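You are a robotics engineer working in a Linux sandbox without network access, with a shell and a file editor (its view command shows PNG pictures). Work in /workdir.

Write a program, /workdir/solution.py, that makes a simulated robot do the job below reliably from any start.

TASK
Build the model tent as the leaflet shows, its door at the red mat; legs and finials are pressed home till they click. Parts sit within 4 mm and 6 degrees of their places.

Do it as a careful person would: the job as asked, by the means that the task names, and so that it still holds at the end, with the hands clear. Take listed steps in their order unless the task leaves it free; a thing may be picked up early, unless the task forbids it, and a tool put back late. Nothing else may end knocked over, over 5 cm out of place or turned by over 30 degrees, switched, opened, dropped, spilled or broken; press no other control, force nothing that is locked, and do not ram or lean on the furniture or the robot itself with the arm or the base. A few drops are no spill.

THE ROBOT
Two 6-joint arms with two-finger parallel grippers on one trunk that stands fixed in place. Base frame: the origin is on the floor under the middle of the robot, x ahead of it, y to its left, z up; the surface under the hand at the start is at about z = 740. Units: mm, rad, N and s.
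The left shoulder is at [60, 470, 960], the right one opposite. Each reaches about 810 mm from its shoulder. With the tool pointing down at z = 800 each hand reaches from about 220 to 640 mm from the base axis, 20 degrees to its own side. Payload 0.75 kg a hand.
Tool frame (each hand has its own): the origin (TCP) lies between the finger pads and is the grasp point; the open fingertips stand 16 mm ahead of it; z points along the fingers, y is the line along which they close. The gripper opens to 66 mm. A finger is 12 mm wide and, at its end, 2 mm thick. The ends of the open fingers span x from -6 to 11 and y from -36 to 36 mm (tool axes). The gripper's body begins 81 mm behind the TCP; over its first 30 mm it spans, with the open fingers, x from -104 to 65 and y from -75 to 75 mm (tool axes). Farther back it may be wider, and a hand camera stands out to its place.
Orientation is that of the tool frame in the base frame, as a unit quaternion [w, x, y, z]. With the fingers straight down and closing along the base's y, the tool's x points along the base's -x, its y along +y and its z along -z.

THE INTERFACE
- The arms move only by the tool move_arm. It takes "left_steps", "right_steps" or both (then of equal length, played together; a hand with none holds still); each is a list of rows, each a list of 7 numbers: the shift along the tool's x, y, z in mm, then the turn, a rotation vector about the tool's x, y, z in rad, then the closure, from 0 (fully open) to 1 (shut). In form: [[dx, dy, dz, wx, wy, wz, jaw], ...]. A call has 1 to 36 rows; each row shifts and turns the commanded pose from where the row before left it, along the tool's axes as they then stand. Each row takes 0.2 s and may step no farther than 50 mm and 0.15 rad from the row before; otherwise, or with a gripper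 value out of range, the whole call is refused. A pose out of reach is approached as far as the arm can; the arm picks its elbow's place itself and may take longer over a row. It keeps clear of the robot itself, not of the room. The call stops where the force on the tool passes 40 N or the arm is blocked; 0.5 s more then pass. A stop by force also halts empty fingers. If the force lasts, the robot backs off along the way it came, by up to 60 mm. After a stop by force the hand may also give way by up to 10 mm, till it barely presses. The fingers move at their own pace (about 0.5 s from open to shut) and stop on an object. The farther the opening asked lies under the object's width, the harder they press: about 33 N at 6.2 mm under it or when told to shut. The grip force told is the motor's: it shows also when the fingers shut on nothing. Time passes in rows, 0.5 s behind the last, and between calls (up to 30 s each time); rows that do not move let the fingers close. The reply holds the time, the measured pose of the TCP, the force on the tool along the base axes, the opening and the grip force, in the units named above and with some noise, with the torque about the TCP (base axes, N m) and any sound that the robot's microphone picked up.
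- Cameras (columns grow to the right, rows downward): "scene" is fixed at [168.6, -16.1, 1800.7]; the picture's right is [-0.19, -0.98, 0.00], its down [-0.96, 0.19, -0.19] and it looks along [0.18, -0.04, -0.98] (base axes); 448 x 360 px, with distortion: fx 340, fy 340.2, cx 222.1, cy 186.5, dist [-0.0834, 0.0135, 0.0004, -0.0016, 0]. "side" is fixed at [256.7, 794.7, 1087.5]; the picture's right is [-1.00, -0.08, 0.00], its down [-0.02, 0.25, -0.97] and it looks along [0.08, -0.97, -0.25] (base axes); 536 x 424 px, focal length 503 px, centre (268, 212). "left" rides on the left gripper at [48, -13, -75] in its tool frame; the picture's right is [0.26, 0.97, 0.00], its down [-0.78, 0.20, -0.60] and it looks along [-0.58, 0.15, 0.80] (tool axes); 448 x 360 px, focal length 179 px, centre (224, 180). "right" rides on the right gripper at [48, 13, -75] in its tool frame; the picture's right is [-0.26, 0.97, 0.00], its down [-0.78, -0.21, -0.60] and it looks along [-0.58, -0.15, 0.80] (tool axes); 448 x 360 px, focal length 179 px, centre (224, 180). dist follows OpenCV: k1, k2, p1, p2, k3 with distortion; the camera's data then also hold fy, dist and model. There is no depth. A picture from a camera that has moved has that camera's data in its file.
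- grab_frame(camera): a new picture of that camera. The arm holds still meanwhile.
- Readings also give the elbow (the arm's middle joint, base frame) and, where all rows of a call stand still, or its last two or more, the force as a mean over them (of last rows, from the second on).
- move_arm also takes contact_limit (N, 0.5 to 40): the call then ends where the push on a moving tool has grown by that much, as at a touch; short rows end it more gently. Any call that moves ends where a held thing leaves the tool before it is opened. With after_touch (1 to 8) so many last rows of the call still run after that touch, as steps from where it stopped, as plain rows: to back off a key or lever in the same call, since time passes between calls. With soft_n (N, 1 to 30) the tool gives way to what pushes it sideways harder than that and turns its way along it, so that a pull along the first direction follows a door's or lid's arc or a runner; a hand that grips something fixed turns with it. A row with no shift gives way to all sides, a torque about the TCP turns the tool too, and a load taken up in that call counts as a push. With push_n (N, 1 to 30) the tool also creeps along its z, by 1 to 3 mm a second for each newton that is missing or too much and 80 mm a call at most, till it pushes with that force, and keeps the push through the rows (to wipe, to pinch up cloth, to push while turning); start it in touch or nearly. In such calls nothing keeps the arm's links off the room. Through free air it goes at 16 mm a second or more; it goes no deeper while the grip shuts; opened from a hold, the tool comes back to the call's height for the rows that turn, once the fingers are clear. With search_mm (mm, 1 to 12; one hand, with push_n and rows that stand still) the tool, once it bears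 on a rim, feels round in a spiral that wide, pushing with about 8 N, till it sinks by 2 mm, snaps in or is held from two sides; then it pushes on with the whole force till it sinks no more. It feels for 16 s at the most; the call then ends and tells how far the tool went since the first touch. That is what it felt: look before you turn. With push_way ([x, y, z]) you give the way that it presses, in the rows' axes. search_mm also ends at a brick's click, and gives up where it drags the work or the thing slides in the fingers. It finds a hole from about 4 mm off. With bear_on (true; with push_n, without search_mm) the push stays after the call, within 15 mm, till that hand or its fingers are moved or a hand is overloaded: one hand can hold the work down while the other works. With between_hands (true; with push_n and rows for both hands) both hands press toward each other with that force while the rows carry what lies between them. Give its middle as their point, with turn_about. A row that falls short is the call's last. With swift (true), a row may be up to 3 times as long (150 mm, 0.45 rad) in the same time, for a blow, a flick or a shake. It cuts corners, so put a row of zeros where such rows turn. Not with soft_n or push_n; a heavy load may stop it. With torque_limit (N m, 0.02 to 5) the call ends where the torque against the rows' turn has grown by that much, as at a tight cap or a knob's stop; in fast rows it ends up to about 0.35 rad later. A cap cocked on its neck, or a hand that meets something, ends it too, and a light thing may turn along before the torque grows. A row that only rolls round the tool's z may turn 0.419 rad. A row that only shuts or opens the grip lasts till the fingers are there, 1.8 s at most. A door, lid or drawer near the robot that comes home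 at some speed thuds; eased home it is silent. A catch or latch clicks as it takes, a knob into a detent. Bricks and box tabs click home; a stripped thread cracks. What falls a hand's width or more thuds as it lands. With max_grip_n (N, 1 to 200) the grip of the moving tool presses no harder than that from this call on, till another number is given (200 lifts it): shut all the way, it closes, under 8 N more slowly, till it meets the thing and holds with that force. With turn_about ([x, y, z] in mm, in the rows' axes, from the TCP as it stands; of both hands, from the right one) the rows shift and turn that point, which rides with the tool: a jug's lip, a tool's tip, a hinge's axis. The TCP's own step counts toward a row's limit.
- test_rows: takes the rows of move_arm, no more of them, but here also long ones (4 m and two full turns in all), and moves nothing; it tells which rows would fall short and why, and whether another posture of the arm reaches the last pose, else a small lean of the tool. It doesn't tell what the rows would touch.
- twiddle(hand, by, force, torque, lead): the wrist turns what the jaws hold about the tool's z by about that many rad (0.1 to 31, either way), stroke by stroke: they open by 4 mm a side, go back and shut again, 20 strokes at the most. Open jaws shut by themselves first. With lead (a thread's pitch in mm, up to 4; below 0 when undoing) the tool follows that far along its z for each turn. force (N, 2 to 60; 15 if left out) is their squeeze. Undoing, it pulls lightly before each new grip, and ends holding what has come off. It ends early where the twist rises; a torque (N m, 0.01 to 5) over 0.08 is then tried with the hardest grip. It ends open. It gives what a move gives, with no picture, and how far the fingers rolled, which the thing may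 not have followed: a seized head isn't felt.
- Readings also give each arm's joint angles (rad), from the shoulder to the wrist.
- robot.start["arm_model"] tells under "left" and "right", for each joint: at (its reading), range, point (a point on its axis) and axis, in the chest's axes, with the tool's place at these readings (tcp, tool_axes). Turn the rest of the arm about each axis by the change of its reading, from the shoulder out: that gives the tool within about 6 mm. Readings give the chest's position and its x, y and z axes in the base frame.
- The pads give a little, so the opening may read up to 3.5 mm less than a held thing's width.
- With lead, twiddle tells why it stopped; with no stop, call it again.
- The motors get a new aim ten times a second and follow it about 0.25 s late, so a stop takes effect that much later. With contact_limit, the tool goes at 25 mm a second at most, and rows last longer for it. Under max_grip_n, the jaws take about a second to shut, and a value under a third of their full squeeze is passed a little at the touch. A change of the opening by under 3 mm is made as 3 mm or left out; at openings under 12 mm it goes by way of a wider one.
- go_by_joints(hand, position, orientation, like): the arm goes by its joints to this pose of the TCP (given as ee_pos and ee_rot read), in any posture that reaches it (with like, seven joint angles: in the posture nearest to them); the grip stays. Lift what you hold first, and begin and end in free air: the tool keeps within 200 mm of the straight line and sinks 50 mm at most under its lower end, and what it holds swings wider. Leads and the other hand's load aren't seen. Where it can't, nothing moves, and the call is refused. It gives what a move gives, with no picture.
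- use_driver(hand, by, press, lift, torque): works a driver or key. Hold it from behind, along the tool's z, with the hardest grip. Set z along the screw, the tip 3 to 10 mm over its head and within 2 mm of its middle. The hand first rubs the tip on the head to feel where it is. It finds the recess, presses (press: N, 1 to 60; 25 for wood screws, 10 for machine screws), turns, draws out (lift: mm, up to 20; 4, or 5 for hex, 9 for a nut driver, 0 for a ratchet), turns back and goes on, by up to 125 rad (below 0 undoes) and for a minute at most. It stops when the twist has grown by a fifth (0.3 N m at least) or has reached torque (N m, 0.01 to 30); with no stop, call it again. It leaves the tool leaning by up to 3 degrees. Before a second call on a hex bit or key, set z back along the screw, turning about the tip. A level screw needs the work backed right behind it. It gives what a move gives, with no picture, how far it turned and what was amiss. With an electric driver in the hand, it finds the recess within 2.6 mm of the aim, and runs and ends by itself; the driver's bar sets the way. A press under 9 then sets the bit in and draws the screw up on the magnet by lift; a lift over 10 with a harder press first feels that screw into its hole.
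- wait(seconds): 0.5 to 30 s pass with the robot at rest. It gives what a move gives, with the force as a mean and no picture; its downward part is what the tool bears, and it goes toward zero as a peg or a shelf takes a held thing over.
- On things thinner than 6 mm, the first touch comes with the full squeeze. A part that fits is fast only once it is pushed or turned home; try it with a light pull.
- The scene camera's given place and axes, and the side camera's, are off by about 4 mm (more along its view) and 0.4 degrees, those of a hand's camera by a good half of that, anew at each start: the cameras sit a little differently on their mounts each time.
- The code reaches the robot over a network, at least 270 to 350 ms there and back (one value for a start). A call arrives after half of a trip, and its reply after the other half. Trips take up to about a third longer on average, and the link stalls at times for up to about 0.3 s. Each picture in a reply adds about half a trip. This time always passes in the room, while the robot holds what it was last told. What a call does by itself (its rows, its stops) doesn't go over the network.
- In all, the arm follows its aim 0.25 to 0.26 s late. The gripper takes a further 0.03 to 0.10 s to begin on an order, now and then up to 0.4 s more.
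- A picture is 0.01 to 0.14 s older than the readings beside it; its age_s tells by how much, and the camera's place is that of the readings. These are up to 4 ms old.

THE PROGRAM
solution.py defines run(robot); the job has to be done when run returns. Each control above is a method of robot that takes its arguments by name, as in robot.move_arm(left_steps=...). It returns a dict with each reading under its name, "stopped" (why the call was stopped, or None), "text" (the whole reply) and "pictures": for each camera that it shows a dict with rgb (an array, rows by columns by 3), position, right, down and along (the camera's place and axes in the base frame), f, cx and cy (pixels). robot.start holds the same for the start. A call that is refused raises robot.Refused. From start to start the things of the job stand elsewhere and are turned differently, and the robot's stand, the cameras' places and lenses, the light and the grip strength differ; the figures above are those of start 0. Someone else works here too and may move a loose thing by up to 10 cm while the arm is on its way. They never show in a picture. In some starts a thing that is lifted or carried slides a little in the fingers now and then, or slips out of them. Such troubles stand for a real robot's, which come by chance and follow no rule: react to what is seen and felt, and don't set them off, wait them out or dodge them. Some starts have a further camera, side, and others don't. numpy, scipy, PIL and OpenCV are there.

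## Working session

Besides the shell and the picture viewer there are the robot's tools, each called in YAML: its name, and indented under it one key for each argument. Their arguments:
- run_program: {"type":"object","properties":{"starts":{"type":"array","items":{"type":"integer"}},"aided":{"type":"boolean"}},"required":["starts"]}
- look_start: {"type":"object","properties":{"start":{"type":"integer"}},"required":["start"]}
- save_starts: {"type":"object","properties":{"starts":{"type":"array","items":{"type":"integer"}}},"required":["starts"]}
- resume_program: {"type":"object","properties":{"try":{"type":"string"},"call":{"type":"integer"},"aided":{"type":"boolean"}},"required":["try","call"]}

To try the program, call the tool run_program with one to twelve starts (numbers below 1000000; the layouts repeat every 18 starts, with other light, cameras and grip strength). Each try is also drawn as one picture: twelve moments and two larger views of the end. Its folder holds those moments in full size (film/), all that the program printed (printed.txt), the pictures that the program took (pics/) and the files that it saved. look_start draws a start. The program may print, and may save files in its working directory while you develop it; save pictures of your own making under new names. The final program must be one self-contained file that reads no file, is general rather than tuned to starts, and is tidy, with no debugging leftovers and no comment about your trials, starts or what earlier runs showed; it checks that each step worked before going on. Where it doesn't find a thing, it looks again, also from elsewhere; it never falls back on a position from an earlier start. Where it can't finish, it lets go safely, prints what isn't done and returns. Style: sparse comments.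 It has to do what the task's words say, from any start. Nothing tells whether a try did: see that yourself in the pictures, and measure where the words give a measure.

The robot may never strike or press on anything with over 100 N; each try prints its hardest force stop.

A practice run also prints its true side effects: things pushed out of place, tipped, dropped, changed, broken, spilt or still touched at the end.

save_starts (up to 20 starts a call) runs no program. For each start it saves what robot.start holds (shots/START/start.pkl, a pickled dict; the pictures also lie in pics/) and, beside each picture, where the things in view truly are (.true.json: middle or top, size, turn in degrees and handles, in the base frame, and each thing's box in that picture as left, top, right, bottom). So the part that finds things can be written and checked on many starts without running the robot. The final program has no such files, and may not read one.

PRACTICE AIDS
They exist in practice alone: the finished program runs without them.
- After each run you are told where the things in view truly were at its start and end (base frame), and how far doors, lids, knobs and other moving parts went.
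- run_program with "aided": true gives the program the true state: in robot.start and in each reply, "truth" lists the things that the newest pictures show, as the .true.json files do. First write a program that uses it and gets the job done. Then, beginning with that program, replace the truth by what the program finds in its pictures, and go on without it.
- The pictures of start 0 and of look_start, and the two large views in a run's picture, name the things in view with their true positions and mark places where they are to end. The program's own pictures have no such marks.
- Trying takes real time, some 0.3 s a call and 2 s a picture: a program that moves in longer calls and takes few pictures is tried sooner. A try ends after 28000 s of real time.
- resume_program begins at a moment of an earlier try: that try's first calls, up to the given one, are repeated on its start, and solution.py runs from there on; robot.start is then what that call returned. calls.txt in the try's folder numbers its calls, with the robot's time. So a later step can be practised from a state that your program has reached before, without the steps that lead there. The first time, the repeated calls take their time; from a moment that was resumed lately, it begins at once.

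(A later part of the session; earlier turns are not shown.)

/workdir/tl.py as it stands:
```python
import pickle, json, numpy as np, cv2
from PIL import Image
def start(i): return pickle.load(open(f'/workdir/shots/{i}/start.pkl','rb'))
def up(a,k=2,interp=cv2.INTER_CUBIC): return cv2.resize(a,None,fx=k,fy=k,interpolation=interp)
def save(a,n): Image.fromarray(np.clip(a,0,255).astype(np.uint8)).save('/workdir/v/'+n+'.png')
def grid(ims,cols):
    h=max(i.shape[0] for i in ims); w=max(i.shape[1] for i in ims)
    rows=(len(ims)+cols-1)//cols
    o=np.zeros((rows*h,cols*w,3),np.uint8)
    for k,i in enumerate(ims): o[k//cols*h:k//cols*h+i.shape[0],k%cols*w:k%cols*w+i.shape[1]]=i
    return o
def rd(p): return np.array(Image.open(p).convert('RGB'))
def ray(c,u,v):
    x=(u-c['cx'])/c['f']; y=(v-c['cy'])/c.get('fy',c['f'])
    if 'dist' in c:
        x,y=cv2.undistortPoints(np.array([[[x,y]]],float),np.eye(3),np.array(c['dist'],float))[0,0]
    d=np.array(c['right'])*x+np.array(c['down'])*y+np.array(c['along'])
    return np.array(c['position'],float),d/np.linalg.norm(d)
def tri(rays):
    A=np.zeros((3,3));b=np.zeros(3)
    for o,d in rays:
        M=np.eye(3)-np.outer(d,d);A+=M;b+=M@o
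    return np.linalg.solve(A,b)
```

```bash
cd /workdir; cat src/e_world.py src/k_build.py
```

```text
from d_view import *
# ---------------------------------------------------------------- what is where


def spread(shift, turn):
    """A covariance from spreads in mm and degrees."""
    return np.diag(np.r_[np.broadcast_to(shift, 3), np.broadcast_to(turn, 3) * DEG] ** 2)


def carried(cov, T):
    A = adjoint(T)
    return A @ cov @ A.T


def associate(offsets, suits, expected, sigma):
    weights = suits * np.exp(-0.5 * ((offsets - expected[:, None]) / sigma) ** 2)
    total = weights.sum(1)
    return (weights * offsets).sum(1) / (total + 1e-12), total / (total + 0.15)


def tally(found):
    """The number of edge marks in some fits, and the share of them that was found."""
    counts, shares = np.reshape(list(found), (-1, 2)).T
    return counts.sum(), counts @ shares / max(counts.sum(), 1)


# The share of its edge marks that shows a body to be there.
PRESENT, FAINT = 0.4, {'leg': 0.3, 'finial': 0.3}
FITTED = set(SHAPES) - {'leaflet', 'finger-', 'finger+'}


class Frame:
    """A pose that hangs on another one; its error is a twist in its own axes."""

    def __init__(self, world, parent, local, cov, kind=None):
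        self.world, self.parent, self.local, self.kind = world, parent, local, kind
        self.shape, self.at = SHAPES.get(kind), world.allot(cov)
        world.frames.append(self)

    @property
    def T(self):
        return self.local if self.parent is None else self.parent.T @ self.local

    def twists(self):
        """How the frame moves in the base frame with each entry of the filter's state."""
        J = np.zeros((6, len(self.world.cov))) if self.parent is None else self.parent.twists()
        J[:, self.at] += adjoint(self.T)
        return J

    def correct(self, change):
        self.local = self.local @ twist(change[self.at])

    def reset(self, parent, T, cov):
        self.parent, self.local = parent, T if parent is None else inv(parent.T) @ T
        self.world.cov[self.at], self.world.cov[:, self.at] = 0, 0
        self.world.cov[self.at, self.at] = cov

    def loosen(self, cov):
        self.world.cov[self.at, self.at] += cov

    def level(self, shift, turn, T=None):
        """A covariance along the base frame's axes, about the shape's middle, were the body at T."""
        T = self.T if T is None else T
        return carried(spread(shift, turn), inv(T) @ pose(apply(T, self.shape.middle)))

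    def lose(self):
        """Puts a body out of sight, on the floor below where it was last known."""
        self.reset(None, pose(apply(self.T, self.shape.middle) * [1, 1, 0]), spread(0, 0))

    @property
    def lost(self):
        return self.T[2, 3] < TABLE / 2

    def family(self):
        return [self] + [frame for child in self.world.frames if child.parent is self for frame in child.family()]


class World:
    def __init__(self):
        self.cov, self.frames, self.arms = np.zeros((0, 0)), [], {}

    def allot(self, cov):
        at = slice(len(self.cov), len(self.cov) + len(cov))
        self.cov = np.pad(self.cov, (0, len(cov)))
        self.cov[at, at] = cov
        return at

    def bodies(self):
        return [frame for frame in self.frames if frame.shape]

    def correct(self, change):
        for frame in self.frames:
            frame.correct(change)

    def save(self):
        return self.cov.copy(), [(frame.parent, frame.local) for frame in self.frames]

    def restore(self, state):
        self.cov = state[0].copy()
        for frame, (parent, local) in zip(self.frames, state[1]):
            frame.parent, frame.local = parent, local

    def scene(self, camera, without=()):
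        """Everything in the camera's frame: first the bodies, then the arms, which only hide things."""
        things = [(body.shape, body.T) for body in self.bodies() if body not in without]
        things += [part for arm in self.arms.values() for part in arm.bulk() if arm is not camera.parent]
        seen_from = inv(camera.T)
        return [(shape, seen_from @ T) for shape, T in things]

    def marks(self, view, group):
        bodies = self.bodies()
        view.T = view.camera.T
        marks = view.outline(self.scene(view.camera), [bodies.index(body) for body in group])
        return [pick_rows(marks, marks['owner'] == bodies.index(body)) for body in group]

    def relative(self, camera, body):
        return adjoint(inv(camera.T)) @ (body.twists() - camera.twists())

    def shift_from(self, saved, change):
        for frame, local in zip(self.frames, saved):
            frame.local = local
            frame.correct(change)

    def solve(self, terms, change):
        """One Kalman step from the normal equations of each body, taken where the change has put them."""
        rows, values = [np.zeros((0, len(change)))], [np.zeros(0)]
        for H, info, pull in terms:
            scale, axes = np.linalg.eigh(info)
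            root = np.sqrt(np.maximum(scale, 1e-6))
            rows.append((axes * root).T @ H)
            values.append(axes.T @ pull / root + rows[-1] @ change)
        H = np.vstack(rows)
        gain = np.linalg.solve(H @ self.cov @ H.T + np.eye(len(H)), H @ self.cov).T
        return gain @ np.concatenate(values), gain, H

    def fit(self, view, group):
        """Fits bodies that stand together, and tells how many edge marks each shows and what share was found."""
        camera, saved, change = view.camera, [frame.local for frame in self.frames], np.zeros(len(self.cov))
        parts = self.marks(view, group)
        marks = {key: np.concatenate([part[key] for part in parts]) for key in parts[0]}
        if len(marks['X']) < 10:
            return {}
        H = self.relative(camera, group[0])
        cov, slopes = H @ self.cov @ H.T, view.slopes(marks['X'])
        stages = [(3, (1.3, 1.0, 0.7, 0.7, 0.7))]
        if np.einsum('nij,jk,nik->', slopes, cov, slopes) / len(slopes) > 1.3 ** 2:
            change = self.cov @ H.T @ np.linalg.lstsq(cov, view.coarse_fit(marks, cov), rcond=1e-12)[0]
            stages, parts = [(5, (2.5, 2.0, 1.5, 1.2))] + stages, None
        for reach, sigmas in stages:
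            self.shift_from(saved, change)
            seen = [(body, marks, self.relative(camera, body), *view.edges(marks, view.pixel(marks['X']), reach),
                     (marks['normal'][:, None] @ view.slopes(marks['X']))[:, 0])
                    for body, marks in zip(group, parts or self.marks(view, group)) if len(marks['X']) > 3]
            start = change
            for sigma in sigmas:
                terms, found = {}, {}
                for body, marks, H, offsets, suits, J in seen:
                    offset, weight = associate(offsets, suits, J @ (H @ (change - start)), sigma)
                    found[body] = len(weight), weight.mean()
                    weight = weight / (2 * sigma) ** 2 / (1 + weight.sum() / 200)
                    terms[body] = H, J.T @ (J * weight[:, None]), J.T @ (weight * offset)
                change = self.solve(terms.values(), start)[0]
        good = [terms[body] for body, (_, share) in found.items() if share > FAINT.get(body.kind, PRESENT)]
        change, gain, H = self.solve(good, start)
        self.shift_from(saved, change)
        rest = np.eye(len(change)) - gain @ H
        self.cov = rest @ self.cov @ rest.T + gain @ gain.T
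        return found

    def weigh(self, views, body, guesses):
        """Fits a body as it is and from each guess; a guess is kept only if the pictures clearly favour it."""
        start, best = self.save(), None
        for guess in [None] + guesses:
            if guess:
                body.reset(*guess)
            found = [self.fit(view, body.family()) for view in views]
            count, share = tally(entry for fits in found for entry in fits.values())
            doubt = 0 if guess is None else 1.5 if body.kind == 'finial' else 3 + 0.04 * count
            support = count * (share - FAINT.get(body.kind, PRESENT)) - doubt
            if best is None or support > max(best[0], 0):
                best = support, guess, self.save() if guess else start, found
            self.restore(start)
        self.restore(best[2])
        for view, fits in zip(views, best[3]):
            view.found.update(fits)
        return best[1] is not None

    def observe(self, view):
        """Corrects everything that the picture shows, beginning with what shows best."""
        view.T, view.found = view.camera.T, {}
        bodies, scene = self.bodies(), self.scene(view.camera)
        view.balance(scene)
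        groups = [body.family() for body in bodies if body.kind in FITTED and not (body.parent and body.parent.shape)]
        owners = view.outline(scene, [bodies.index(body) for group in groups for body in group], 6)['owner']
        counts = [np.isin(owners, [bodies.index(body) for body in group]).sum() for group in groups]
        for k in np.argsort(counts)[::-1]:
            if counts[k] > 4:
                view.found.update(self.fit(view, groups[k]))
from j_hand import *
# ---------------------------------------------------------------- the job


class Builder(Handler):
    def __init__(self, robot):
        super().__init__(robot)
        self.filled, self.homes, self.origins, self.hauled = {}, {}, {}, {}
        self.doubted, self.slot = set(), None

    @property
    def base(self):
        return next((body for body in self.world.bodies() if body.kind == 'base'), None)

    def open_slots(self, steps=1):
        left = [[slot for slot in step if slot not in self.filled] for step in STEPS]
        return sum([slots for slots in left if slots][:steps], [])

    def loose(self, name):
        return [body for body in self.world.bodies()
                if body.kind == name and body not in self.filled.values() and not body.lost]

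    def suppliers(self, name):
        """The arms that can come by a part of this kind, if need be from the other hand."""
        kind = KINDS[name]
        sides = [side for side in SHOULDER if kind.faces or name == 'finial'
                 or any(spare(side, part.T @ kind.usual).max() > 8 for part in self.loose(name))]
        return sides or list(SHOULDER)

    def bring_near(self, demand):
        """Draws the base or a holder nearer if grips have less room than that, and tells whether it did."""
        slots = self.open_slots(len(STEPS))
        handles = [(RAIL, slot.T @ pose(EAST * k * (KINDS[slot.kind].keys[1, 0] - 20)), ())
                   for slot in slots if slot.kind in WALLS for k in (-1, 0, 1)]
        handles = handles or [(KINDS[part.kind], part.local, [part]) for part in self.filled.values()
                              if part.kind not in WALLS]
        needs = [(slot.T @ KINDS[slot.kind].usual, self.suppliers(slot.kind)) for slot in slots]
        jobs = [(self.base, needs, handles, 400)]
        for holder in self.stands():
            parts = holder.family()[1:]
            if demand > 8 and holder is not self.base and any(part.kind == slots[0].kind for part in parts):
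                jobs.append((holder, [(part.local @ KINDS[part.kind].usual, SHOULDER) for part in parts],
                             [(KINDS[part.kind], part.local, [part]) for part in parts], 40))
        for stand, needs, handles, limit in jobs:
            if ease(stand.T[None], needs)[1][0] < demand:
                pull = self.hauling(stand, needs, handles, min(limit - self.hauled.get(stand, 0), 220))
                if pull:
                    self.haul(stand, pull)
                    self.hauled[stand] = self.hauled.get(stand, 0) + max(norm((pull.poses[-1] - pull.poses[0])[:3, 3]), 30)
                    return True
        return False

    def make_room(self):
        """Moves a part away that the growing tent would block, and tells whether it did."""
        for part in self.stands():
            slot = next((slot for slot in self.open_slots(len(STEPS)) if slot.kind == part.kind), None)
            later = self.tent()[:4 if part.kind == 'finial' else 2]
            if part.kind in ('finial', 'ridge pole') and not any(
                    np.isfinite(costs).any() for *_, costs in self.offers([part], later)):
                plan = self.plan(slot, list(self.offers([part])), rest=True)
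                if np.isfinite(plan.cost):
                    self.pick(plan.arm, part, plan.grip)
                    plan = self.plan(slot, list(self.offers([part])), rest=True)
                    self.lay_down(part.parent, plan.onward.T if plan.onward else self.origins[part][1])
                    return True
        return False

    def begin(self):
        """Picks up a part that has gone astray, or else the one for the hardest of the open places."""
        slots = [slot for slot in self.open_slots() if self.loose(slot.kind)]
        if not slots or not self.base:
            raise Stuck('a part is not in sight')
        parts = [part for name in {slot.kind for slot in slots} for part in self.loose(name)]
        strays = [part for part in parts if part.parent is self.base or (part in self.fallen and not part.parent)]
        if strays:
            parts, slots = strays[:1], [slot for slot in slots if slot.kind == strays[0].kind]
        elif self.bring_near(8) or self.make_room():
            return
        offers = {name: list(self.offers([part for part in parts if part.kind == name]))
                  for name in {slot.kind for slot in slots}}
        plans = {slot: self.plan(slot, offers[slot.kind]) for slot in slots}
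        feasible = [slot for slot in slots if np.isfinite(plans[slot].cost)]
        if (not feasible if strays else feasible != slots) and self.bring_near(40):
            return
        if not feasible:
            raise Stuck(f'no grip serves for the {slots[0].kind}')
        self.slot = (min if strays else max)(feasible, key=lambda slot: plans[slot].cost)
        self.pick(*plans[self.slot][1:4])

    def put_back(self, arm):
        """Sets the held part down where it was taken from, or else as it hangs on a free spot."""
        part = arm.held
        kind, (stand, local) = KINDS[part.kind], self.origins[part]
        places = stand.T @ local @ kind.turns if stand else local[None]
        if np.isfinite(rate(arm, kind, places @ inv(part.local), self.relief(), 35, 0)).any():
            return self.seat(arm, stand, local) if stand else self.lay_down(arm, local)
        pts = part.shape.skin(12)
        spots = SPOTS @ shifted(part.T, -np.r_[part.T[:2, 3], apply(part.T, pts)[:, 2].min()])
        spots = spots[(self.relief(margin=20).clearance(spots, pts) > -2) & self.on_top(apply(spots, pts), 10)]
        self.lay_down(arm, spots[rate(arm, kind, spots @ inv(part.local), self.relief(), 35).argmin()])

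    def support(self, slot):
        """A place on the base; a finial goes where its pin has come to stand."""
        pins = [apply(part.local, UP * 64) for part in self.filled.values() if part.kind == 'gable frame']
        if slot.kind != 'finial':
            return slot.T
        return flat(*min(pins, key=lambda pin: abs(pin[0] - slot.x))[:2], slot.z)

    def advance(self):
        """Does the next thing: makes room, picks a part, passes it on, lays it down or seats it."""
        arm = next((arm for arm in self.arms if arm.held), None)
        if arm is None:
            return self.begin()
        part = arm.held
        plan = self.plan(self.slot, list(self.offers([part])))
        if not np.isfinite(plan.cost):
            self.put_back(arm)
            raise Setback(f'the {part.kind} does not reach its place in this grip')
        if isinstance(plan.onward, Passing):
            self.hand_over(arm, plan.onward)
        elif isinstance(plan.onward, Resting):
            self.lay_down(arm, plan.onward.T)
        elif self.seat(arm, self.base, self.support(self.slot)):
            self.filled[self.slot] = part
        else:
            raise Moved(f'the {part.kind} does not sit right')

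    def free_hands(self):
        """Lifts the hands out of whatever they are among, and opens those that are shut on nothing."""
        for arm in self.arms:
            if arm.jaw > 0.99 and not arm.held and arm.opening > 1.3:
                arm.open_to(arm.opening + 16)
            if self.relief(margin=8).clearance(arm.T, self.outline_of(arm)) < 6:
                self.rise(arm)
            if arm.jaw > 0.99 and not arm.held:
                arm.open_to(WIDE_OPEN)

    def recover(self, setback):
        self.free_hands()
        if not isinstance(setback, (Moved, Slipped)):
            self.review()
        for part in self.world.bodies():
            if part.lost:
                places = [(self.base, slot.T) for slot in self.open_slots() if slot.kind == part.kind]
                self.retrieve(part, places + self.homes.get(part, []))

    def prepare(self):
        for arm in self.arms:
            arm.jump(arm.solve(PARKED[arm.side]))
        self.survey(*self.look())
        for arm in self.arms:
            self.world.fit(self.look(arm)[0], arm.fingers)

    def build(self):
        action, patience = self.prepare, 14
        while self.open_slots() and patience > 0:
            try:
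                action()
                action = self.advance
            except Setback as setback:
                print('Setback:', setback)
                action, patience = partial(self.recover, setback), patience - setback.weight

    def leave(self):
        """Puts down what a hand still holds, and draws both hands clear."""
        for _ in range(3):
            try:
                self.free_hands()
                for arm in self.arms:
                    if arm.held:
                        self.put_back(arm)
                for arm in self.arms:
                    self.park(arm)
                return
            except Setback as setback:
                print('Setback:', setback)


def run(robot):
    builder = Builder(robot)
    try:
        builder.build()
    except (ArithmeticError, LookupError, ValueError, robot.Refused) as error:
        print('Cannot go on:', error)
    builder.leave()
    left = builder.open_slots(len(STEPS))
    print('Not in place: ' + ', '.join(slot.kind for slot in left) if left else 'The tent is built.')
```

```bash
cd /workdir; head -30 runs/020_start105/calls.txt; cat t_ret.py; cat spy.py; ls shots; cat src/f_arm.py
```

```text
1 2.7 s go_by_joints
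2 5.2 s go_by_joints
3 5.5 s grab_frame
4 16.1 s move_arm
5 16.5 s grab_frame
6 20.3 s move_arm
7 20.6 s grab_frame
8 27.2 s move_arm
9 27.5 s grab_frame
10 35.4 s move_arm
11 41.3 s move_arm
12 41.6 s grab_frame
13 44.4 s grab_frame
14 46.2 s grab_frame
15 54.5 s move_arm
16 54.9 s grab_frame
17 58.0 s move_arm
18 58.3 s grab_frame
19 61.7 s move_arm
20 62.1 s grab_frame
21 65.5 s move_arm
22 65.8 s grab_frame
23 68.5 s move_arm
24 71.5 s move_arm
25 71.9 s grab_frame
26 80.0 s move_arm
27 88.2 s move_arm
28 90.2 s move_arm
29 90.5 s grab_frame
30 91.0 s grab_frame
import sys,pickle,time; sys.path.insert(0,'src')
import ov,spy,numpy as np
from ov import M
from tl import *
run,n,kind=sys.argv[1],int(sys.argv[2]),sys.argv[3].replace('_',' ')
for k,before,after,pics,truth in ov.snaps(run):
    if k==n: break
w,cam=spy.load(before,M); s=M.Builder.__new__(M.Builder); s.world=w; s.arms=list(w.arms.values()); s.fallen=set()
P=[b for b in w.bodies() if b.kind==kind]; part=next((b for b in P if b.lost or b.parent in s.arms),P[0])
for a in s.arms: a.held=None
if not part.lost: part.lose()
v=M.View(pics[0],cam); w.observe(v); s.outlooks=lambda near:[v]
t=time.time(); s.retrieve(part,[]); print(time.time()-t,part.lost,M.apply(part.T,part.shape.middle),v.found.get(part),[(t['centre'],t['tilt'],t['yaw']) for t in truth if spy.NM.get(t['name'],t['name'])==kind])
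save(ov.overlay(w,cam,pics[0]),'a')
"""Development logging: wraps the builder, compares with the truth, keeps snapshots."""
import sys,time,pickle,io,os,traceback,functools
sys.path.insert(0,'/workdir/src'); sys.path.insert(0,'/workdir')
import numpy as np
np.set_printoptions(precision=1,suppress=True,linewidth=220)
NM={'model base':'base','tent leg':'leg','striped roof':'roof'}
def wrap(a,p=2*np.pi): return (a+p/2)%p-p/2
class Tap:
    def __init__(s,robot): s.r=robot; s.start=robot.start; s.Refused=robot.Refused; s.n=0; s.last=robot.start; s.truth=robot.start.get('truth',[]); s.time=0; s.pics={}; s.fake=getattr(type(robot),'fake',0)
    def __getattr__(s,name):
        def call(**kw):
            s.n+=1; r=getattr(s.r,name)(**kw); s.last=r; s.time=r.get('time_s',s.time)
            s.pics.update(r.get('pictures') or {})
            if r.get('truth'): s.truth=r['truth']
            return r
        return call
def dump(obj,path,M):
    class P(pickle.Pickler):
        def persistent_id(s,o):
            if isinstance(o,Tap): return 'robot'
            if isinstance(o,M.Shape): return [k for k,v in M.SHAPES.items() if v is o][0]
    b=io.BytesIO(); P(b).dump(obj); return b.getvalue()
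def load(b,M,tap=None):
    class U(pickle.Unpickler):
        def persistent_load(s,k): return tap if k=='robot' else M.SHAPES[k]
    return U(io.BytesIO(b)).load()
def run(robot,M,main,resume=None):
    tap=Tap(robot); out=open('log.txt','w'); snaps=open('snaps.pkl','wb'); moves=[]; t0=time.time(); c0=time.process_time()
    def say(*a): print(f'{tap.n:4d}',*a,file=out,flush=True)
    M.say=say
    tap.say=say
    def true_of(b):
        c=M.apply(b.T,b.shape.middle); L=[t for t in tap.truth if NM.get(t['name'],t['name'])==b.kind]
        return min(L,key=lambda t:M.norm(np.array(t['centre'])-c)) if L else None
    def err(b):
        t=true_of(b)
        if not t: return ''
        if b.kind=='base': return f"base{M.apply(b.T,[0,0,17])-t['centre']}{wrap(M.yaw_of(b.T)/M.DEG-t['yaw'],360):.1f}"
        return f"{b.kind}{M.apply(b.T,b.shape.middle)-t['centre']}t{np.degrees(np.arccos(min(b.T[2,2],1))):.0f}/{t['tilt']}"
    def inbase(b,site):
        t,tb=true_of(b),true_of(site.base)
        if not(t and tb): return ''
        a=M.yaw_of(site.base.T); B=M.flat(*tb['centre'][:2],740,a)
        return f"true-in-base{M.apply(M.inv(B),t['centre'])} est{M.apply(M.inv(site.base.T)@b.T,b.shape.middle)} yaw{wrap(t['yaw']-tb['yaw'],180):.0f} tilt{t['tilt']} foot{t['foot_top_z'][0]-740:.0f}"
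    ob=M.World.observe
    def observe(w,view):
        before=dump((w,view.camera),None,M); ob(w,view)
        if getattr(tap,'fake',0): return
        pickle.dump((tap.n,before,dump((w,view.camera),None,M),[tap.pics[getattr(view.camera.parent,'side','scene')]],tap.truth),snaps); snaps.flush()
    M.World.observe=observe
    lk=M.Site.look
    def look(site,*arms):
        vs=lk(site,*arms); s=''; base=getattr(site,'base',None)
        focus=getattr(site,'_focus',None)
        if focus is not None and focus.shape: s=inbase(focus,site) if focus is not base and M.norm((focus.T-base.T)[:2,3])<150 else err(focus)
        say('  look',*[getattr(v.camera.parent,'side','scene')[0]+':'+' '.join(f'{b.kind[:4]}{n}/{x*100:.0f}' for b,(n,x) in v.found.items() if b is focus or b is base or (focus is not None and b is focus.parent) or (x<.35 and n>25)) for v in vs],'|',s)
        return vs
    M.Site.look=look
    we=M.World.weigh
    def weigh(w,views,body,guesses):
        T=body.T; r=we(w,views,body,guesses)
        if r: say('  WEIGH',body.kind,'moved',M.apply(body.T,body.shape.middle)-M.apply(T,body.shape.middle),'turn',M.rotvec(body.T[:3,:3]@T[:3,:3].T)/M.DEG,err(body))
        return r
    M.World.weigh=weigh
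    sd=M.Arm.send
    def send(arm,aims):
        try: sd(arm,aims)
        finally:
            r=tap.last; t=r['text']; qa=M.joints_for(arm.side,aims[-1])[0]
            moves.append((tap.n,arm.side,qa,arm.q,r[arm.side+'_contact_force'],r[arm.side+'_torque'],arm.held and arm.held.kind,arm.stopped,t))
            extra=[l for l in t.split('\n') if l.strip() and not l.startswith(('left_','right_','time_s','chest')) and 'joints allow' not in l]
            if arm.stopped or any(k in t.lower() for k in('heard','left the','slip')): say('  !',r['stopped'],' / '.join(extra)[:300])
    M.Arm.send=send
    ln=M.Arm.line
    def line(arm,*c,**k):
        T=c[-1]; d=T[:3,3]-arm.T[:3,3]; ln(arm,*c,**k); say('  line',d,'miss',arm.T[:3,3]-T[:3,3],'rot',M.rotvec(arm.T[:3,:3]@T[:3,:3].T)/M.DEG,'F',np.round(tap.last.get(arm.side+'_contact_force',0)),'o',arm.opening)
    M.Arm.line=line
    pu=M.Arm.push
    def push(arm,T,p,f,*a,**k):
        pu(arm,T,p,f,*a,**k); say('  push',f[2],'at',arm.T[:3,3]-T[:3,3],'rot',M.rotvec(arm.T[:3,:3]@T[:3,:3].T)/M.DEG,'F',np.round(tap.last.get(arm.side+'_contact_force',0)))
    M.Arm.push=push
    def traced(cls,name):
        f=getattr(cls,name)
        def g(site,*a,**k):
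            d=[]
            for x in a:
                if isinstance(x,M.Arm): d.append(x.side)
                elif isinstance(x,M.Frame):
                    d.append(x.kind)
                    if name in('pick','haul','retrieve'): site._focus=x
                elif isinstance(x,np.ndarray) and x.shape==(4,4): d.append(f'{x[:3,3].round()} tilt{np.degrees(np.arccos(np.clip(-x[2,2],-1,1))):.0f}')
                elif isinstance(x,M.Pull): d.append(f'{x.arm.side} {(x.poses[-1]-x.poses[0])[:2,3]} turn {wrap(M.yaw_of(x.poses[-1])-M.yaw_of(x.poses[0]))/M.DEG:.0f} grip {x.grip[:3,3]}')
                elif isinstance(x,tuple) and hasattr(x,'T'): d.append(f'{x.T[:3,3].round()}')
            say(name.upper(),*d,f't={tap.time:.0f} real={time.time()-t0:.0f} cpu={time.process_time()-c0:.0f}')
            try: return f(site,*a,**k)
            except M.Setback as e:
                if not hasattr(e,'told'): say('SETBACK in',name,e); e.told=1
                raise
        setattr(cls,name,g)
    for name in('pick','seat','swing','haul','hand_over','lay_down','recover','find','press_top','review','begin','put_back','retrieve','leave'):
        if hasattr(M.Builder,name): traced(M.Builder,name)
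    ad=M.Builder.advance
    def advance(site):
        if not getattr(tap,'fake',0): open(f'state_{tap.n}.pkl','wb').write(dump(site,None,M))
        say('STATE')
        try: return ad(site)
        except M.Setback as e:
            if not hasattr(e,'told'): say('SETBACK',e)
            raise
    M.Builder.advance=advance
    try:
        if resume:
            tap.n=resume[1]; site=load(open(f'/workdir/runs/{resume[0]}/state_{resume[1]}.pkl','rb').read(),M,tap); site.prepare=lambda: None; site.build(); site.leave()
        else: main(tap)
    except Exception: s=traceback.format_exc(); say(s); print(s[-200:])
    finally:
        pickle.dump(moves,open('moves.pkl','wb')); print('calls',tap.n,'time',tap.time,'real',round(time.time()-t0),'cpu',round(time.process_time()-c0))
0
1
10
11
12
13
14
15
16
17
2
3
4
5
6
7
8
9
from e_world import *
# ---------------------------------------------------------------- arms

WIDE_OPEN = 66.0
# The part of the fingers that holds, in the tool's frame.
PINCH = np.array([3.0, 0, 8])
# How far the aim must lead each joint before it moves back or forth, and what the shoulder's load adds to that.
STICKING = np.array([[-2, -20, -13, -3, -3.5, -2], [2, 3, 0, 3, 3.5, 2]]) / 1000
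LOADED = np.array([[0, -36, 0, 0, 0, 0], [0, -10, 0, 0, 0, 0]]) / 1000
STIFFNESS = np.array([100, 270, 330, 30, 100, 25]) * 1000.0


class Joints(Frame):
    """The flange as the joints place it; the errors are their offsets and the shoulder's sag."""

    def __init__(self, world, side):
        self.side, self.q = side, np.zeros(6)
        super().__init__(world, None, np.zeros(7), np.diag(np.array([1, 1, 1.2, 2, 2, 2, 0.6]) * DEG) ** 2)

    @staticmethod
    def effects(q):
        out = (UPPER_ARM * np.sin(q[1] + CRANK) + FOREARM * np.sin(q[1] + q[2])) / 500 - 0.8
        return np.c_[np.eye(6), [0, out, 0, 0, 0, 0]]

    def error(self, q):
        return self.effects(q) @ self.local

    @property
    def T(self):
        return chain(self.side, self.q + self.error(self.q))[0]

    def twists(self):
        J = np.zeros((6, len(self.world.cov)))
        J[:, self.at] = chain(self.side, self.q + self.error(self.q))[1] @ self.effects(self.q)
        return J

    def correct(self, change):
        self.local = self.local + change[self.at]


class Arm(Frame):
    """A hand with its camera; its own error is what the joints' offsets leave unexplained."""

    PLAY = spread(0.8, 0.2)

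    def __init__(self, world, robot, side):
        self.robot, self.side, self.joints = robot, side, Joints(world, side)
        super().__init__(world, self.joints, pose(), self.PLAY)
        world.arms[side] = self
        self.signs = np.array([-1, 1, 1, -1, 1, -1]) if side == 'left' else np.ones(6)
        self.fingers = [Frame(world, self, pose(), spread(0.1, 0.05), kind) for kind in ('finger-', 'finger+')]
        self.learned, self.jaw, self.held, self.heard, self.stopped = np.zeros((2, 6)), 0.0, None, '', False
        self.shunned = []
        self.read(robot.start)
        self.aim, self.aim_known = chain(side, self.q)[0], False
        self.mount = inv(self.aim) @ camera_pose(robot.start['pictures'][side])
        self.camera = Frame(world, self, self.mount, spread((2.2, 2.2, 3.5), 0.3))

    @property
    def q(self):
        return self.joints.q

    def read(self, reply):
        """Takes in the readings; the joint angles are refined by the finer places of tool and elbow."""
        def value(name):
            return np.array(reply[f'{self.side}_{name}'], float)

        q = np.delete(value('joint angles'), 2) * self.signs
        T, twists, (_, fore) = chain(self.side, q)
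        tool, elbow = (twists[:3] + np.cross(twists[3:].T, F[:3, 3]).T for F in (T, fore))
        J = np.vstack([tool * 8, elbow * [4, 4, 0, 0, 0, 0], np.eye(6) * 1500])
        off = np.r_[(value('ee_pos') - T[:3, 3]) * 8, (value('elbow') - fore[:3, 3]) * 4, np.zeros(6)]
        self.arrive(q + np.linalg.lstsq(J, off, rcond=None)[0])
        self.opening = float(value('opening'))
        for finger, s in zip(self.fingers, BOTH):
            finger.local = pose(NORTH * s * self.opening / 2)

    def arrive(self, q):
        kept = np.exp(-0.01 - abs(q - self.q).sum() / 0.8)
        self.joints.q, self.local = q, twist(untwist(self.local) * kept)
        self.world.cov[self.at] *= kept
        self.world.cov[:, self.at] *= kept
        self.loosen(self.PLAY * (1 - kept ** 2))

    def picture(self):
        reply = self.robot.grab_frame(camera=self.side)
        view, self.heard = View(reply['pictures'][self.side], self.camera), self.heard + reply.get('text', '')
        self.arrive(joints_for(self.side, view.T @ inv(self.mount))[0])
        return view

    def bulk(self, q=None):
        T, _, links = chain(self.side, (self.q if q is None else q) + self.joints.error(self.q))
        return [(SHAPES['palm'], T), (SHAPES['camera'], T)] + [(SHAPES['link'], link) for link in links]

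    def whole(self, q, load=True):
        """The arm in a posture, with its fingers and what they hold."""
        parts = self.bulk(q)
        return parts + [(body.shape, parts[0][1] @ body.local) for body in self.fingers + [self.held] * load if body]

    def solve(self, T):
        """The joint readings at which the hand truly has the pose T."""
        q = joints_for(self.side, T @ inv(self.local))[0]
        return q - self.joints.error(q)

    def dislike(self, poses):
        """A cost for being like the poses at which something has gone wrong."""
        return sum(1.5 * np.exp(-(((poses - T)[..., :3, :] / [0.3, 0.3, 0.3, 50]) ** 2).sum((-1, -2)))
                   for T in self.shunned)

    def jump(self, q):
        """Lets the robot go to a posture by itself, which also makes its aim known again."""
        T = chain(self.side, q)[0]
        self.stopped = False
        try:
            reply = self.robot.go_by_joints(
                hand=self.side, position=T[:3, 3].tolist(), like=np.insert(q * self.signs, 2, 0).tolist(),
                orientation=np.roll(Rotation.from_matrix(T[:3, :3]).as_quat(), 1).tolist())
        except self.robot.Refused:
            return
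        self.aim, self.aim_known, self.learned = T, True, self.learned / 2
        self.heed(reply)

    def heed(self, reply):
        """Takes in the reply to a move, and notices a stop or a part that either hand has lost."""
        self.read(reply)
        self.heard += reply['text']
        if reply['stopped'] or re.search(r'short by (?!0\.0 mm)', reply['text']):
            self.aim, self.aim_known, self.stopped = chain(self.side, self.q)[0], False, True
        for arm in self.world.arms.values():
            if arm.held and reply[f'{arm.side}_opening'] < 1.3:
                part, arm.held = arm.held, None
                part.lose()
                raise Slipped(f'the {part.kind} has left the fingers')

    def send(self, aims):
        """Plays commanded poses."""
        rows, self.stopped = [], False
        for T in aims:
            d = untwist(inv(self.aim) @ T)
            n = int(max(norm(d[:3]) / 48, norm(d[3:]) / 0.145)) + 1
            steps = [self.aim @ twist(d * k / n) for k in range(n + 1)]
            rows += [[*untwist(inv(a) @ b).tolist(), self.jaw] for a, b in zip(steps, steps[1:])]
            self.aim = T
        for first in range(0, len(rows), 36):
            self.heed(self.robot.move_arm(**{self.side + '_steps': rows[first:first + 36]}))
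            if self.stopped:
                break

    def sticking(self, q):
        return STICKING + LOADED * np.sin(q[1] + CRANK) + self.learned

    def aim_for(self, q):
        """The commanded pose for joint angles; a straighter elbow than the arm allows is shared out."""
        short = max(LOWEST[2] - 0.02 - q[2], 0)
        return chain(self.side, q + short * np.array([0, -0.5, 1, 0, -0.5, 0]))[0]

    def follow(self, path, free=True):
        """Leads the joints along a path, each as far ahead as it takes to overcome its friction."""
        path = np.array([self.q] + list(path))
        lead = np.clip(joints_for(self.side, self.aim)[0] - self.q, *self.sticking(self.q))
        way, aims = np.zeros(6), []
        for k in range(1, len(path)):
            ahead = path[min(k + 1, len(path) - 1)] - path[max(min(k - 1, len(path) - 3), 0)]
            way, (back, forth) = np.where(abs(ahead) > 0.0005, np.sign(ahead), way), self.sticking(path[k])
            lead = np.where(way > 0, forth, np.where(way < 0, back, lead))
            aims += [self.aim_for(q + lead) for q in path[k - (k == 1):k + 1]]
        self.send(aims + aims[-1:] * 2)
        if free and not self.stopped:
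            miss = np.clip(path[-1] - self.q, -0.012, 0.012) * abs(way)
            middle, half = self.learned.mean(0) + 0.35 * miss, (self.learned[1] - self.learned[0]) / 2 + 0.12 * miss * way
            self.learned = np.clip(middle, -0.03, 0.03) + np.outer(BOTH, np.clip(half, -0.002, 0.008))

    def line(self, *corners, speed=5.0, free=True):
        path = []
        for start, end in zip((self.T,) + corners, corners):
            d = untwist(inv(start) @ end)
            n = int(max(norm(d[:3]), 200 * norm(d[3:])) / speed) + 1
            path += [self.solve(start @ twist(d * k / n)) for k in range(1, n + 1)]
        self.follow(path, free)

    def push(self, T, point, force):
        """Aims beyond the pose T so that a force bears on a point, without the hand turning."""
        q = self.solve(T)
        bend = chain(self.side, q)[1].T @ np.r_[force, np.cross(point, force)] / STIFFNESS
        goal = q + bend + np.where(bend > 0, *self.sticking(q)[::-1])
        start = joints_for(self.side, self.aim)[0]
        self.send([self.aim_for(start + (goal - start) * t) for t in (0.25, 0.5, 0.75, 1, 1, 1)])

    def ease_off(self):
        """Takes the aim back to where the hand is, so that it won't spring when it lets go."""
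        self.send([self.aim_for(self.q + self.sticking(self.q).mean(0))] * 2)

    def open_to(self, width):
        self.jaw = float(np.clip(1 - width / WIDE_OPEN, 0, 1))
        self.send([self.aim] * 3)
```

```bash
cd /workdir; cat paper.py; cat runs/020_start105/pics/004_scene.json; cat runs/020_start105/pics/007_left.json; ls runs | tr '\n' ' '
```

```text
"""Kinematic dry run of the planner on a layout, no physics and no pictures."""
import sys,os,pickle,time; sys.path.insert(0,'/workdir/src'); sys.path.insert(0,'/workdir')
import spy, k_build as M, numpy as np
from k_build import *
from feas import layout
i=int(sys.argv[1]); st=pickle.load(open(f'/workdir/shots/{i}/start.pkl','rb'))
class Fake:
    fake=1; Refused=ValueError
    def __init__(s): s.start=st
    def reply(s,side):
        a=s.b.world.arms[side]; q=s.q; T,_,(_,f)=chain(side,q)
        return {side+'_joint angles':np.insert(q*a.signs,2,0),side+'_ee_pos':T[:3,3],side+'_elbow':f[:3,3],side+'_contact_force':np.zeros(3),side+'_torque':0,'left_opening':9,'right_opening':9,side+'_opening':max(66*(1-a.jaw),s.width if a.jaw>.99 else 0),'stopped':None,'text':s.text}
    def go_by_joints(s,hand,like,**k): s.q=np.delete(like,2)*s.b.world.arms[hand].signs; s.text=''; return s.reply(hand)
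    def move_arm(s,**k):
        side=list(k)[0][:-6]; a=s.b.world.arms[side]; s.q=getattr(a,'want',a.q); s.text='snap' if s.snap else ''; return s.reply(side)
r=Fake(); r.width=0; r.snap=0; worst=[]
fo=Arm.follow
def follow(a,path,free=True):
    a.want=path[-1]; b=r.b
    if len(path)>2:
        pts=b.outline_of(a); rel=b.relief(margin=0); P=np.array([chain(a.side,q)[0] for q in path]); c=rel.clearance(P,hand_skin(a.opening)).min(); ap=b.apart(a,path,load=False); sp=spare(a.side,P).min()
        if (c<-1 or ap<8 or sp<-1) and not r.hauling: M.say('  RISK clear %.0f apart %.0f spare %.0f'%(c,ap,sp)); open('risk.pkl','wb').write(spy.dump((b,a,P),None,M)); worst.append(1)
    fo(a,path,False)
Arm.follow=follow
pu=Arm.push
def push(a,*k): r.snap=1; pu(a,*k); r.snap=0
Arm.push=push
gr=Handler.grasp
def grasp(b,arm,body,kind,grip): r.width=kind.width-1; gr(b,arm,body,kind,grip); r.hauling=body.parent is None and body.kind not in KINDS
Handler.grasp=grasp; r.hauling=0
class V: found={}; camera=Frame(World(),None,pose(),np.eye(6))
def look(b,*a): r.hauling=0; return [V()]
World.fit=lambda *a:{}; Site.look=look; Site.track=lambda *a:True; World.weigh=lambda *a:False
def survey(b,first):
    sc=layout(i)
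    for k,T in sorted(sc,key=lambda x:'holder' not in x[0]):
        par=[h for h in b.world.bodies() if 'holder' in h.kind and h.kind.split()[0] in k.split()]
        if k=='finial': T=flat(*apply(T,UP*13.5)[:2],740,FIN.pop())@RESTING[k]
        f=Frame(b.world,None,T,np.eye(6),k)
        if par and 'holder' not in k: f.reset(par[0],T,np.eye(6))
    b.unseen=[]; b.front=min(apply(x.T,x.shape.hull)[:,0].min() for x in b.stands())
    Frame(b.world,None,flat(720,0,740),np.eye(6),'leaflet') if 0 else None
FIN=list(np.random.default_rng(i+int(sys.argv[2]) if len(sys.argv)>2 else i).uniform(0,6.28,2))
Site.survey=survey
def main(t): r.b=M.Builder(t); r.b.build(); r.b.leave(); open('end.pkl','wb').write(spy.dump(r.b,None,M)); print(i,'left',len(r.b.open_slots(9)),'risks',len(worst),end=' ')
os.makedirs(f'/tmp/paper{i}',exist_ok=True); os.chdir(f'/tmp/paper{i}'); spy.run(r,M,main)
{"position": [-6.8, -498.6, 2059.0], "right": [0.7495, -0.662, 0.0], "down": [-0.6164, -0.6978, -0.365], "along": [0.2416, 0.2735, -0.931], "f": 456.4, "cx": 222.1, "cy": 186.5, "fy": 456.5, "dist": [-0.0834, 0.0135, 0.0004, -0.0016, 0], "model": "radial", "age_s": 0.029}{"position": [299.2, 333.1, 1097.6], "right": [0.2247, 0.9733, 0.0477], "down": [0.8644, -0.2216, 0.4513], "along": [0.4497, -0.0601, -0.8911], "f": 179.1, "cx": 224.0, "cy": 180.0, "age_s": 0.024}002_start4 003_start4 004_start4 005_start0 006_start0 007_start0 008_start0 009_start0 010_start0 011_start5 012_start18 012_start19 012_start20 012_start21 012_start22 012_start23 012_start24 012_start25 012_start26 013_start13 014_start13 015_start13 015_start14 016_start36 016_start37 016_start40 016_start41 016_start44 016_start47 017_start36 017_start37 018_start36 018_start37 018_start38 018_start39 018_start41 018_start42 018_start44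 018_start53 019_start39 019_start58 019_start61 019_start63 019_start64 019_start65 019_start66 019_start71 020_start103 020_start104 020_start105 020_start106 020_start109 020_start110 020_start113 020_start114 020_start116 020_start118 020_start119 020_start125 
```

```bash
cd /workdir; cat feas.py | head -40; ls shots/15 shots/15/pics; cat ov.py; nproc
```

```text
import sys,time,json,glob,pickle; sys.path.insert(0,'src')
from c_kin import *
np.set_printoptions(precision=1,suppress=True,linewidth=200)
NM={'model base':'base','tent leg':'leg','striped roof':'roof'}
def truth_poses(things):
    sc=[]
    for x in things:
        n=NM.get(x['name'],x['name']); c=x['centre']; a=np.radians(x['yaw'])
        if 'holder' in n: continue
        if n=='finial': P=pose(c,rot([0,0,a])@rot([0,np.radians(x['tilt']),0]))@pose((0,0,-13.5))
        else: P=flat(c[0],c[1],x['foot_top_z'][0],a)
        sc.append([n,P])
    for hn,kinds,da in (('leg holder',('leg',),0),('gable holder',('gable frame',),np.pi/2),('wall holder',('end wall','door wall','window wall'),0)):
        L=[P for n,P in sc if n in kinds]
        if L: c=np.mean([P[:3,3] for P in L],0); sc.append([hn,flat(c[0],c[1],740,yaw_of(L[0])+da)])
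    return sc
def layout(i):
    T={}
    for f in glob.glob(f'/workdir/shots/{i}/pics/*.true.json'):
        for x in json.load(open(f))['things']: T[(x['name'],tuple(x['centre']))]=x
    return truth_poses(T.values())
PINCH=np.array([3,0,8.])
def grip(point,az,tilt,flip):
    a=about_z(az); closing=a[:,1]*flip; approach=a@[np.sin(tilt),0,-np.cos(tilt)]
    return tool_pose(point,closing,approach)@pose(-PINCH)
def grips(kind):
    o=[]
    R={'leg':(74,[0],55),'end wall':(74,[-30,-15,0,15,30],55),'door wall':(74,[-60,-40,-20,0,20,40,60],55),'window wall':(74,[-60,-40,-20,0,20,40,60],55),'gable frame':(43,[0],55),'ridge pole':(9,[-50,-25,0,25,50],50),'roof':(70,[-15,0,15],50),'finial':(10,[0],100)}[kind]
    azs={'leg':range(0,360,15),'finial':range(0,360,15),'gable frame':[*range(45,136,15),*range(225,316,15)]}.get(kind,[0,180])
    for x in R[1]:
        for az in azs:
            for t in range(0,R[2]+1,5):
                for f in BOTH: o.append(grip((x,0,R[0]),az*DEG,t*DEG,f))
    return np.array(o)
SLOTS=[('leg',flat(90*a,60*b,15)) for a in BOTH for b in BOTH]+[('end wall',flat(90*a,0,15,np.pi/2)) for a in BOTH]+[('window wall',flat(0,60,15)),('door wall',flat(0,-60,15))]+[('gable frame',flat(90*a,0,101)) for a in BOTH]+[('ridge pole',flat(0,0,150.6)),('roof',flat(0,0,104.5))]+[('finial',flat(90*a,0,165)) for a in BOTH]
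def variants(kind): return flat(0,0,0,np.arange(0,360,15 if kind in('leg','finial') else 180)*DEG)
G={k:grips(k) for k,_ in SLOTS}
SK={k:hand_skin(w+14) for k,w in {'leg':12,'end wall':4,'door wall':4,'window wall':4,'gable frame':16,'ridge pole':16,'roof':24,'finial':16}.items()}
B0=flat(400,0,740)
PLACE=[]
shots/15:
pics
start.pkl

shots/15/pics:
000_left.json
000_left.png
000_left.true.json
000_right.json
000_right.png
000_right.true.json
000_scene.json
000_scene.png
000_scene.true.json
000_side.json
000_side.png
000_side.true.json
"""ov.py RUN n1 n2 ... [-k kind] : overlays of the fitted model on the pictures"""
import sys,pickle,glob; sys.path.insert(0,'src')
import spy, numpy as np, cv2, importlib
M=importlib.import_module([f[4:-3] for f in sorted(glob.glob('src/?_*.py'))][-1])
from tl import *
def snaps(run):
    f=open(glob.glob(f'runs/{run}*')[0]+'/snaps.pkl','rb')
    while True:
        try: yield pickle.load(f)
        except EOFError: return
def overlay(w,cam,pic,k=2,kinds=None):
    v=M.View(pic,cam); v.T=cam.T; sc=w.scene(cam); v.balance(sc); B=w.bodies()
    m=v.outline(sc,[i for i,b in enumerate(B) if kinds is None or b.kind in kinds]); u=v.pixel(m['X']); im=up(v.rgb.astype(np.uint8),k).copy()
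    if len(u):
        o,s=v.edges(m,u,3); off,wt=M.associate(o,s,np.zeros(len(u)),0.7)
        for p,x in zip((u+.5)*k,wt): cv2.circle(im,(int(p[0]),int(p[1])),1,(0,255,0) if x>.5 else (255,0,255),-1)
    return im
if __name__=='__main__':
    a=sys.argv[2:]; opt={x.split('=')[0]:x.split('=')[1] for x in a if '=' in x}; ns=[int(x) for x in a if '=' not in x]; ims=[]; k=int(opt.get('k',2))
    for n,before,after,pics,truth in snaps(sys.argv[1]):
        if n in ns:
            ns.remove(n); w,cam=spy.load(before if opt.get('before') else after,M); im=overlay(w,cam,pics[0],k,opt['kinds'].replace('_',' ').split(',') if 'kinds' in opt else None)
            if 'crop' in opt: x0,y0,x1,y1=[int(x)*k for x in opt['crop'].split(',')]; im=im[y0:y1,x0:x1].copy()
            cv2.putText(im,str(n),(5,20),0,.7,(255,255,0),2); ims.append(im)
    save(grid(ims,int(opt.get('cols',2))),'a')
2
```

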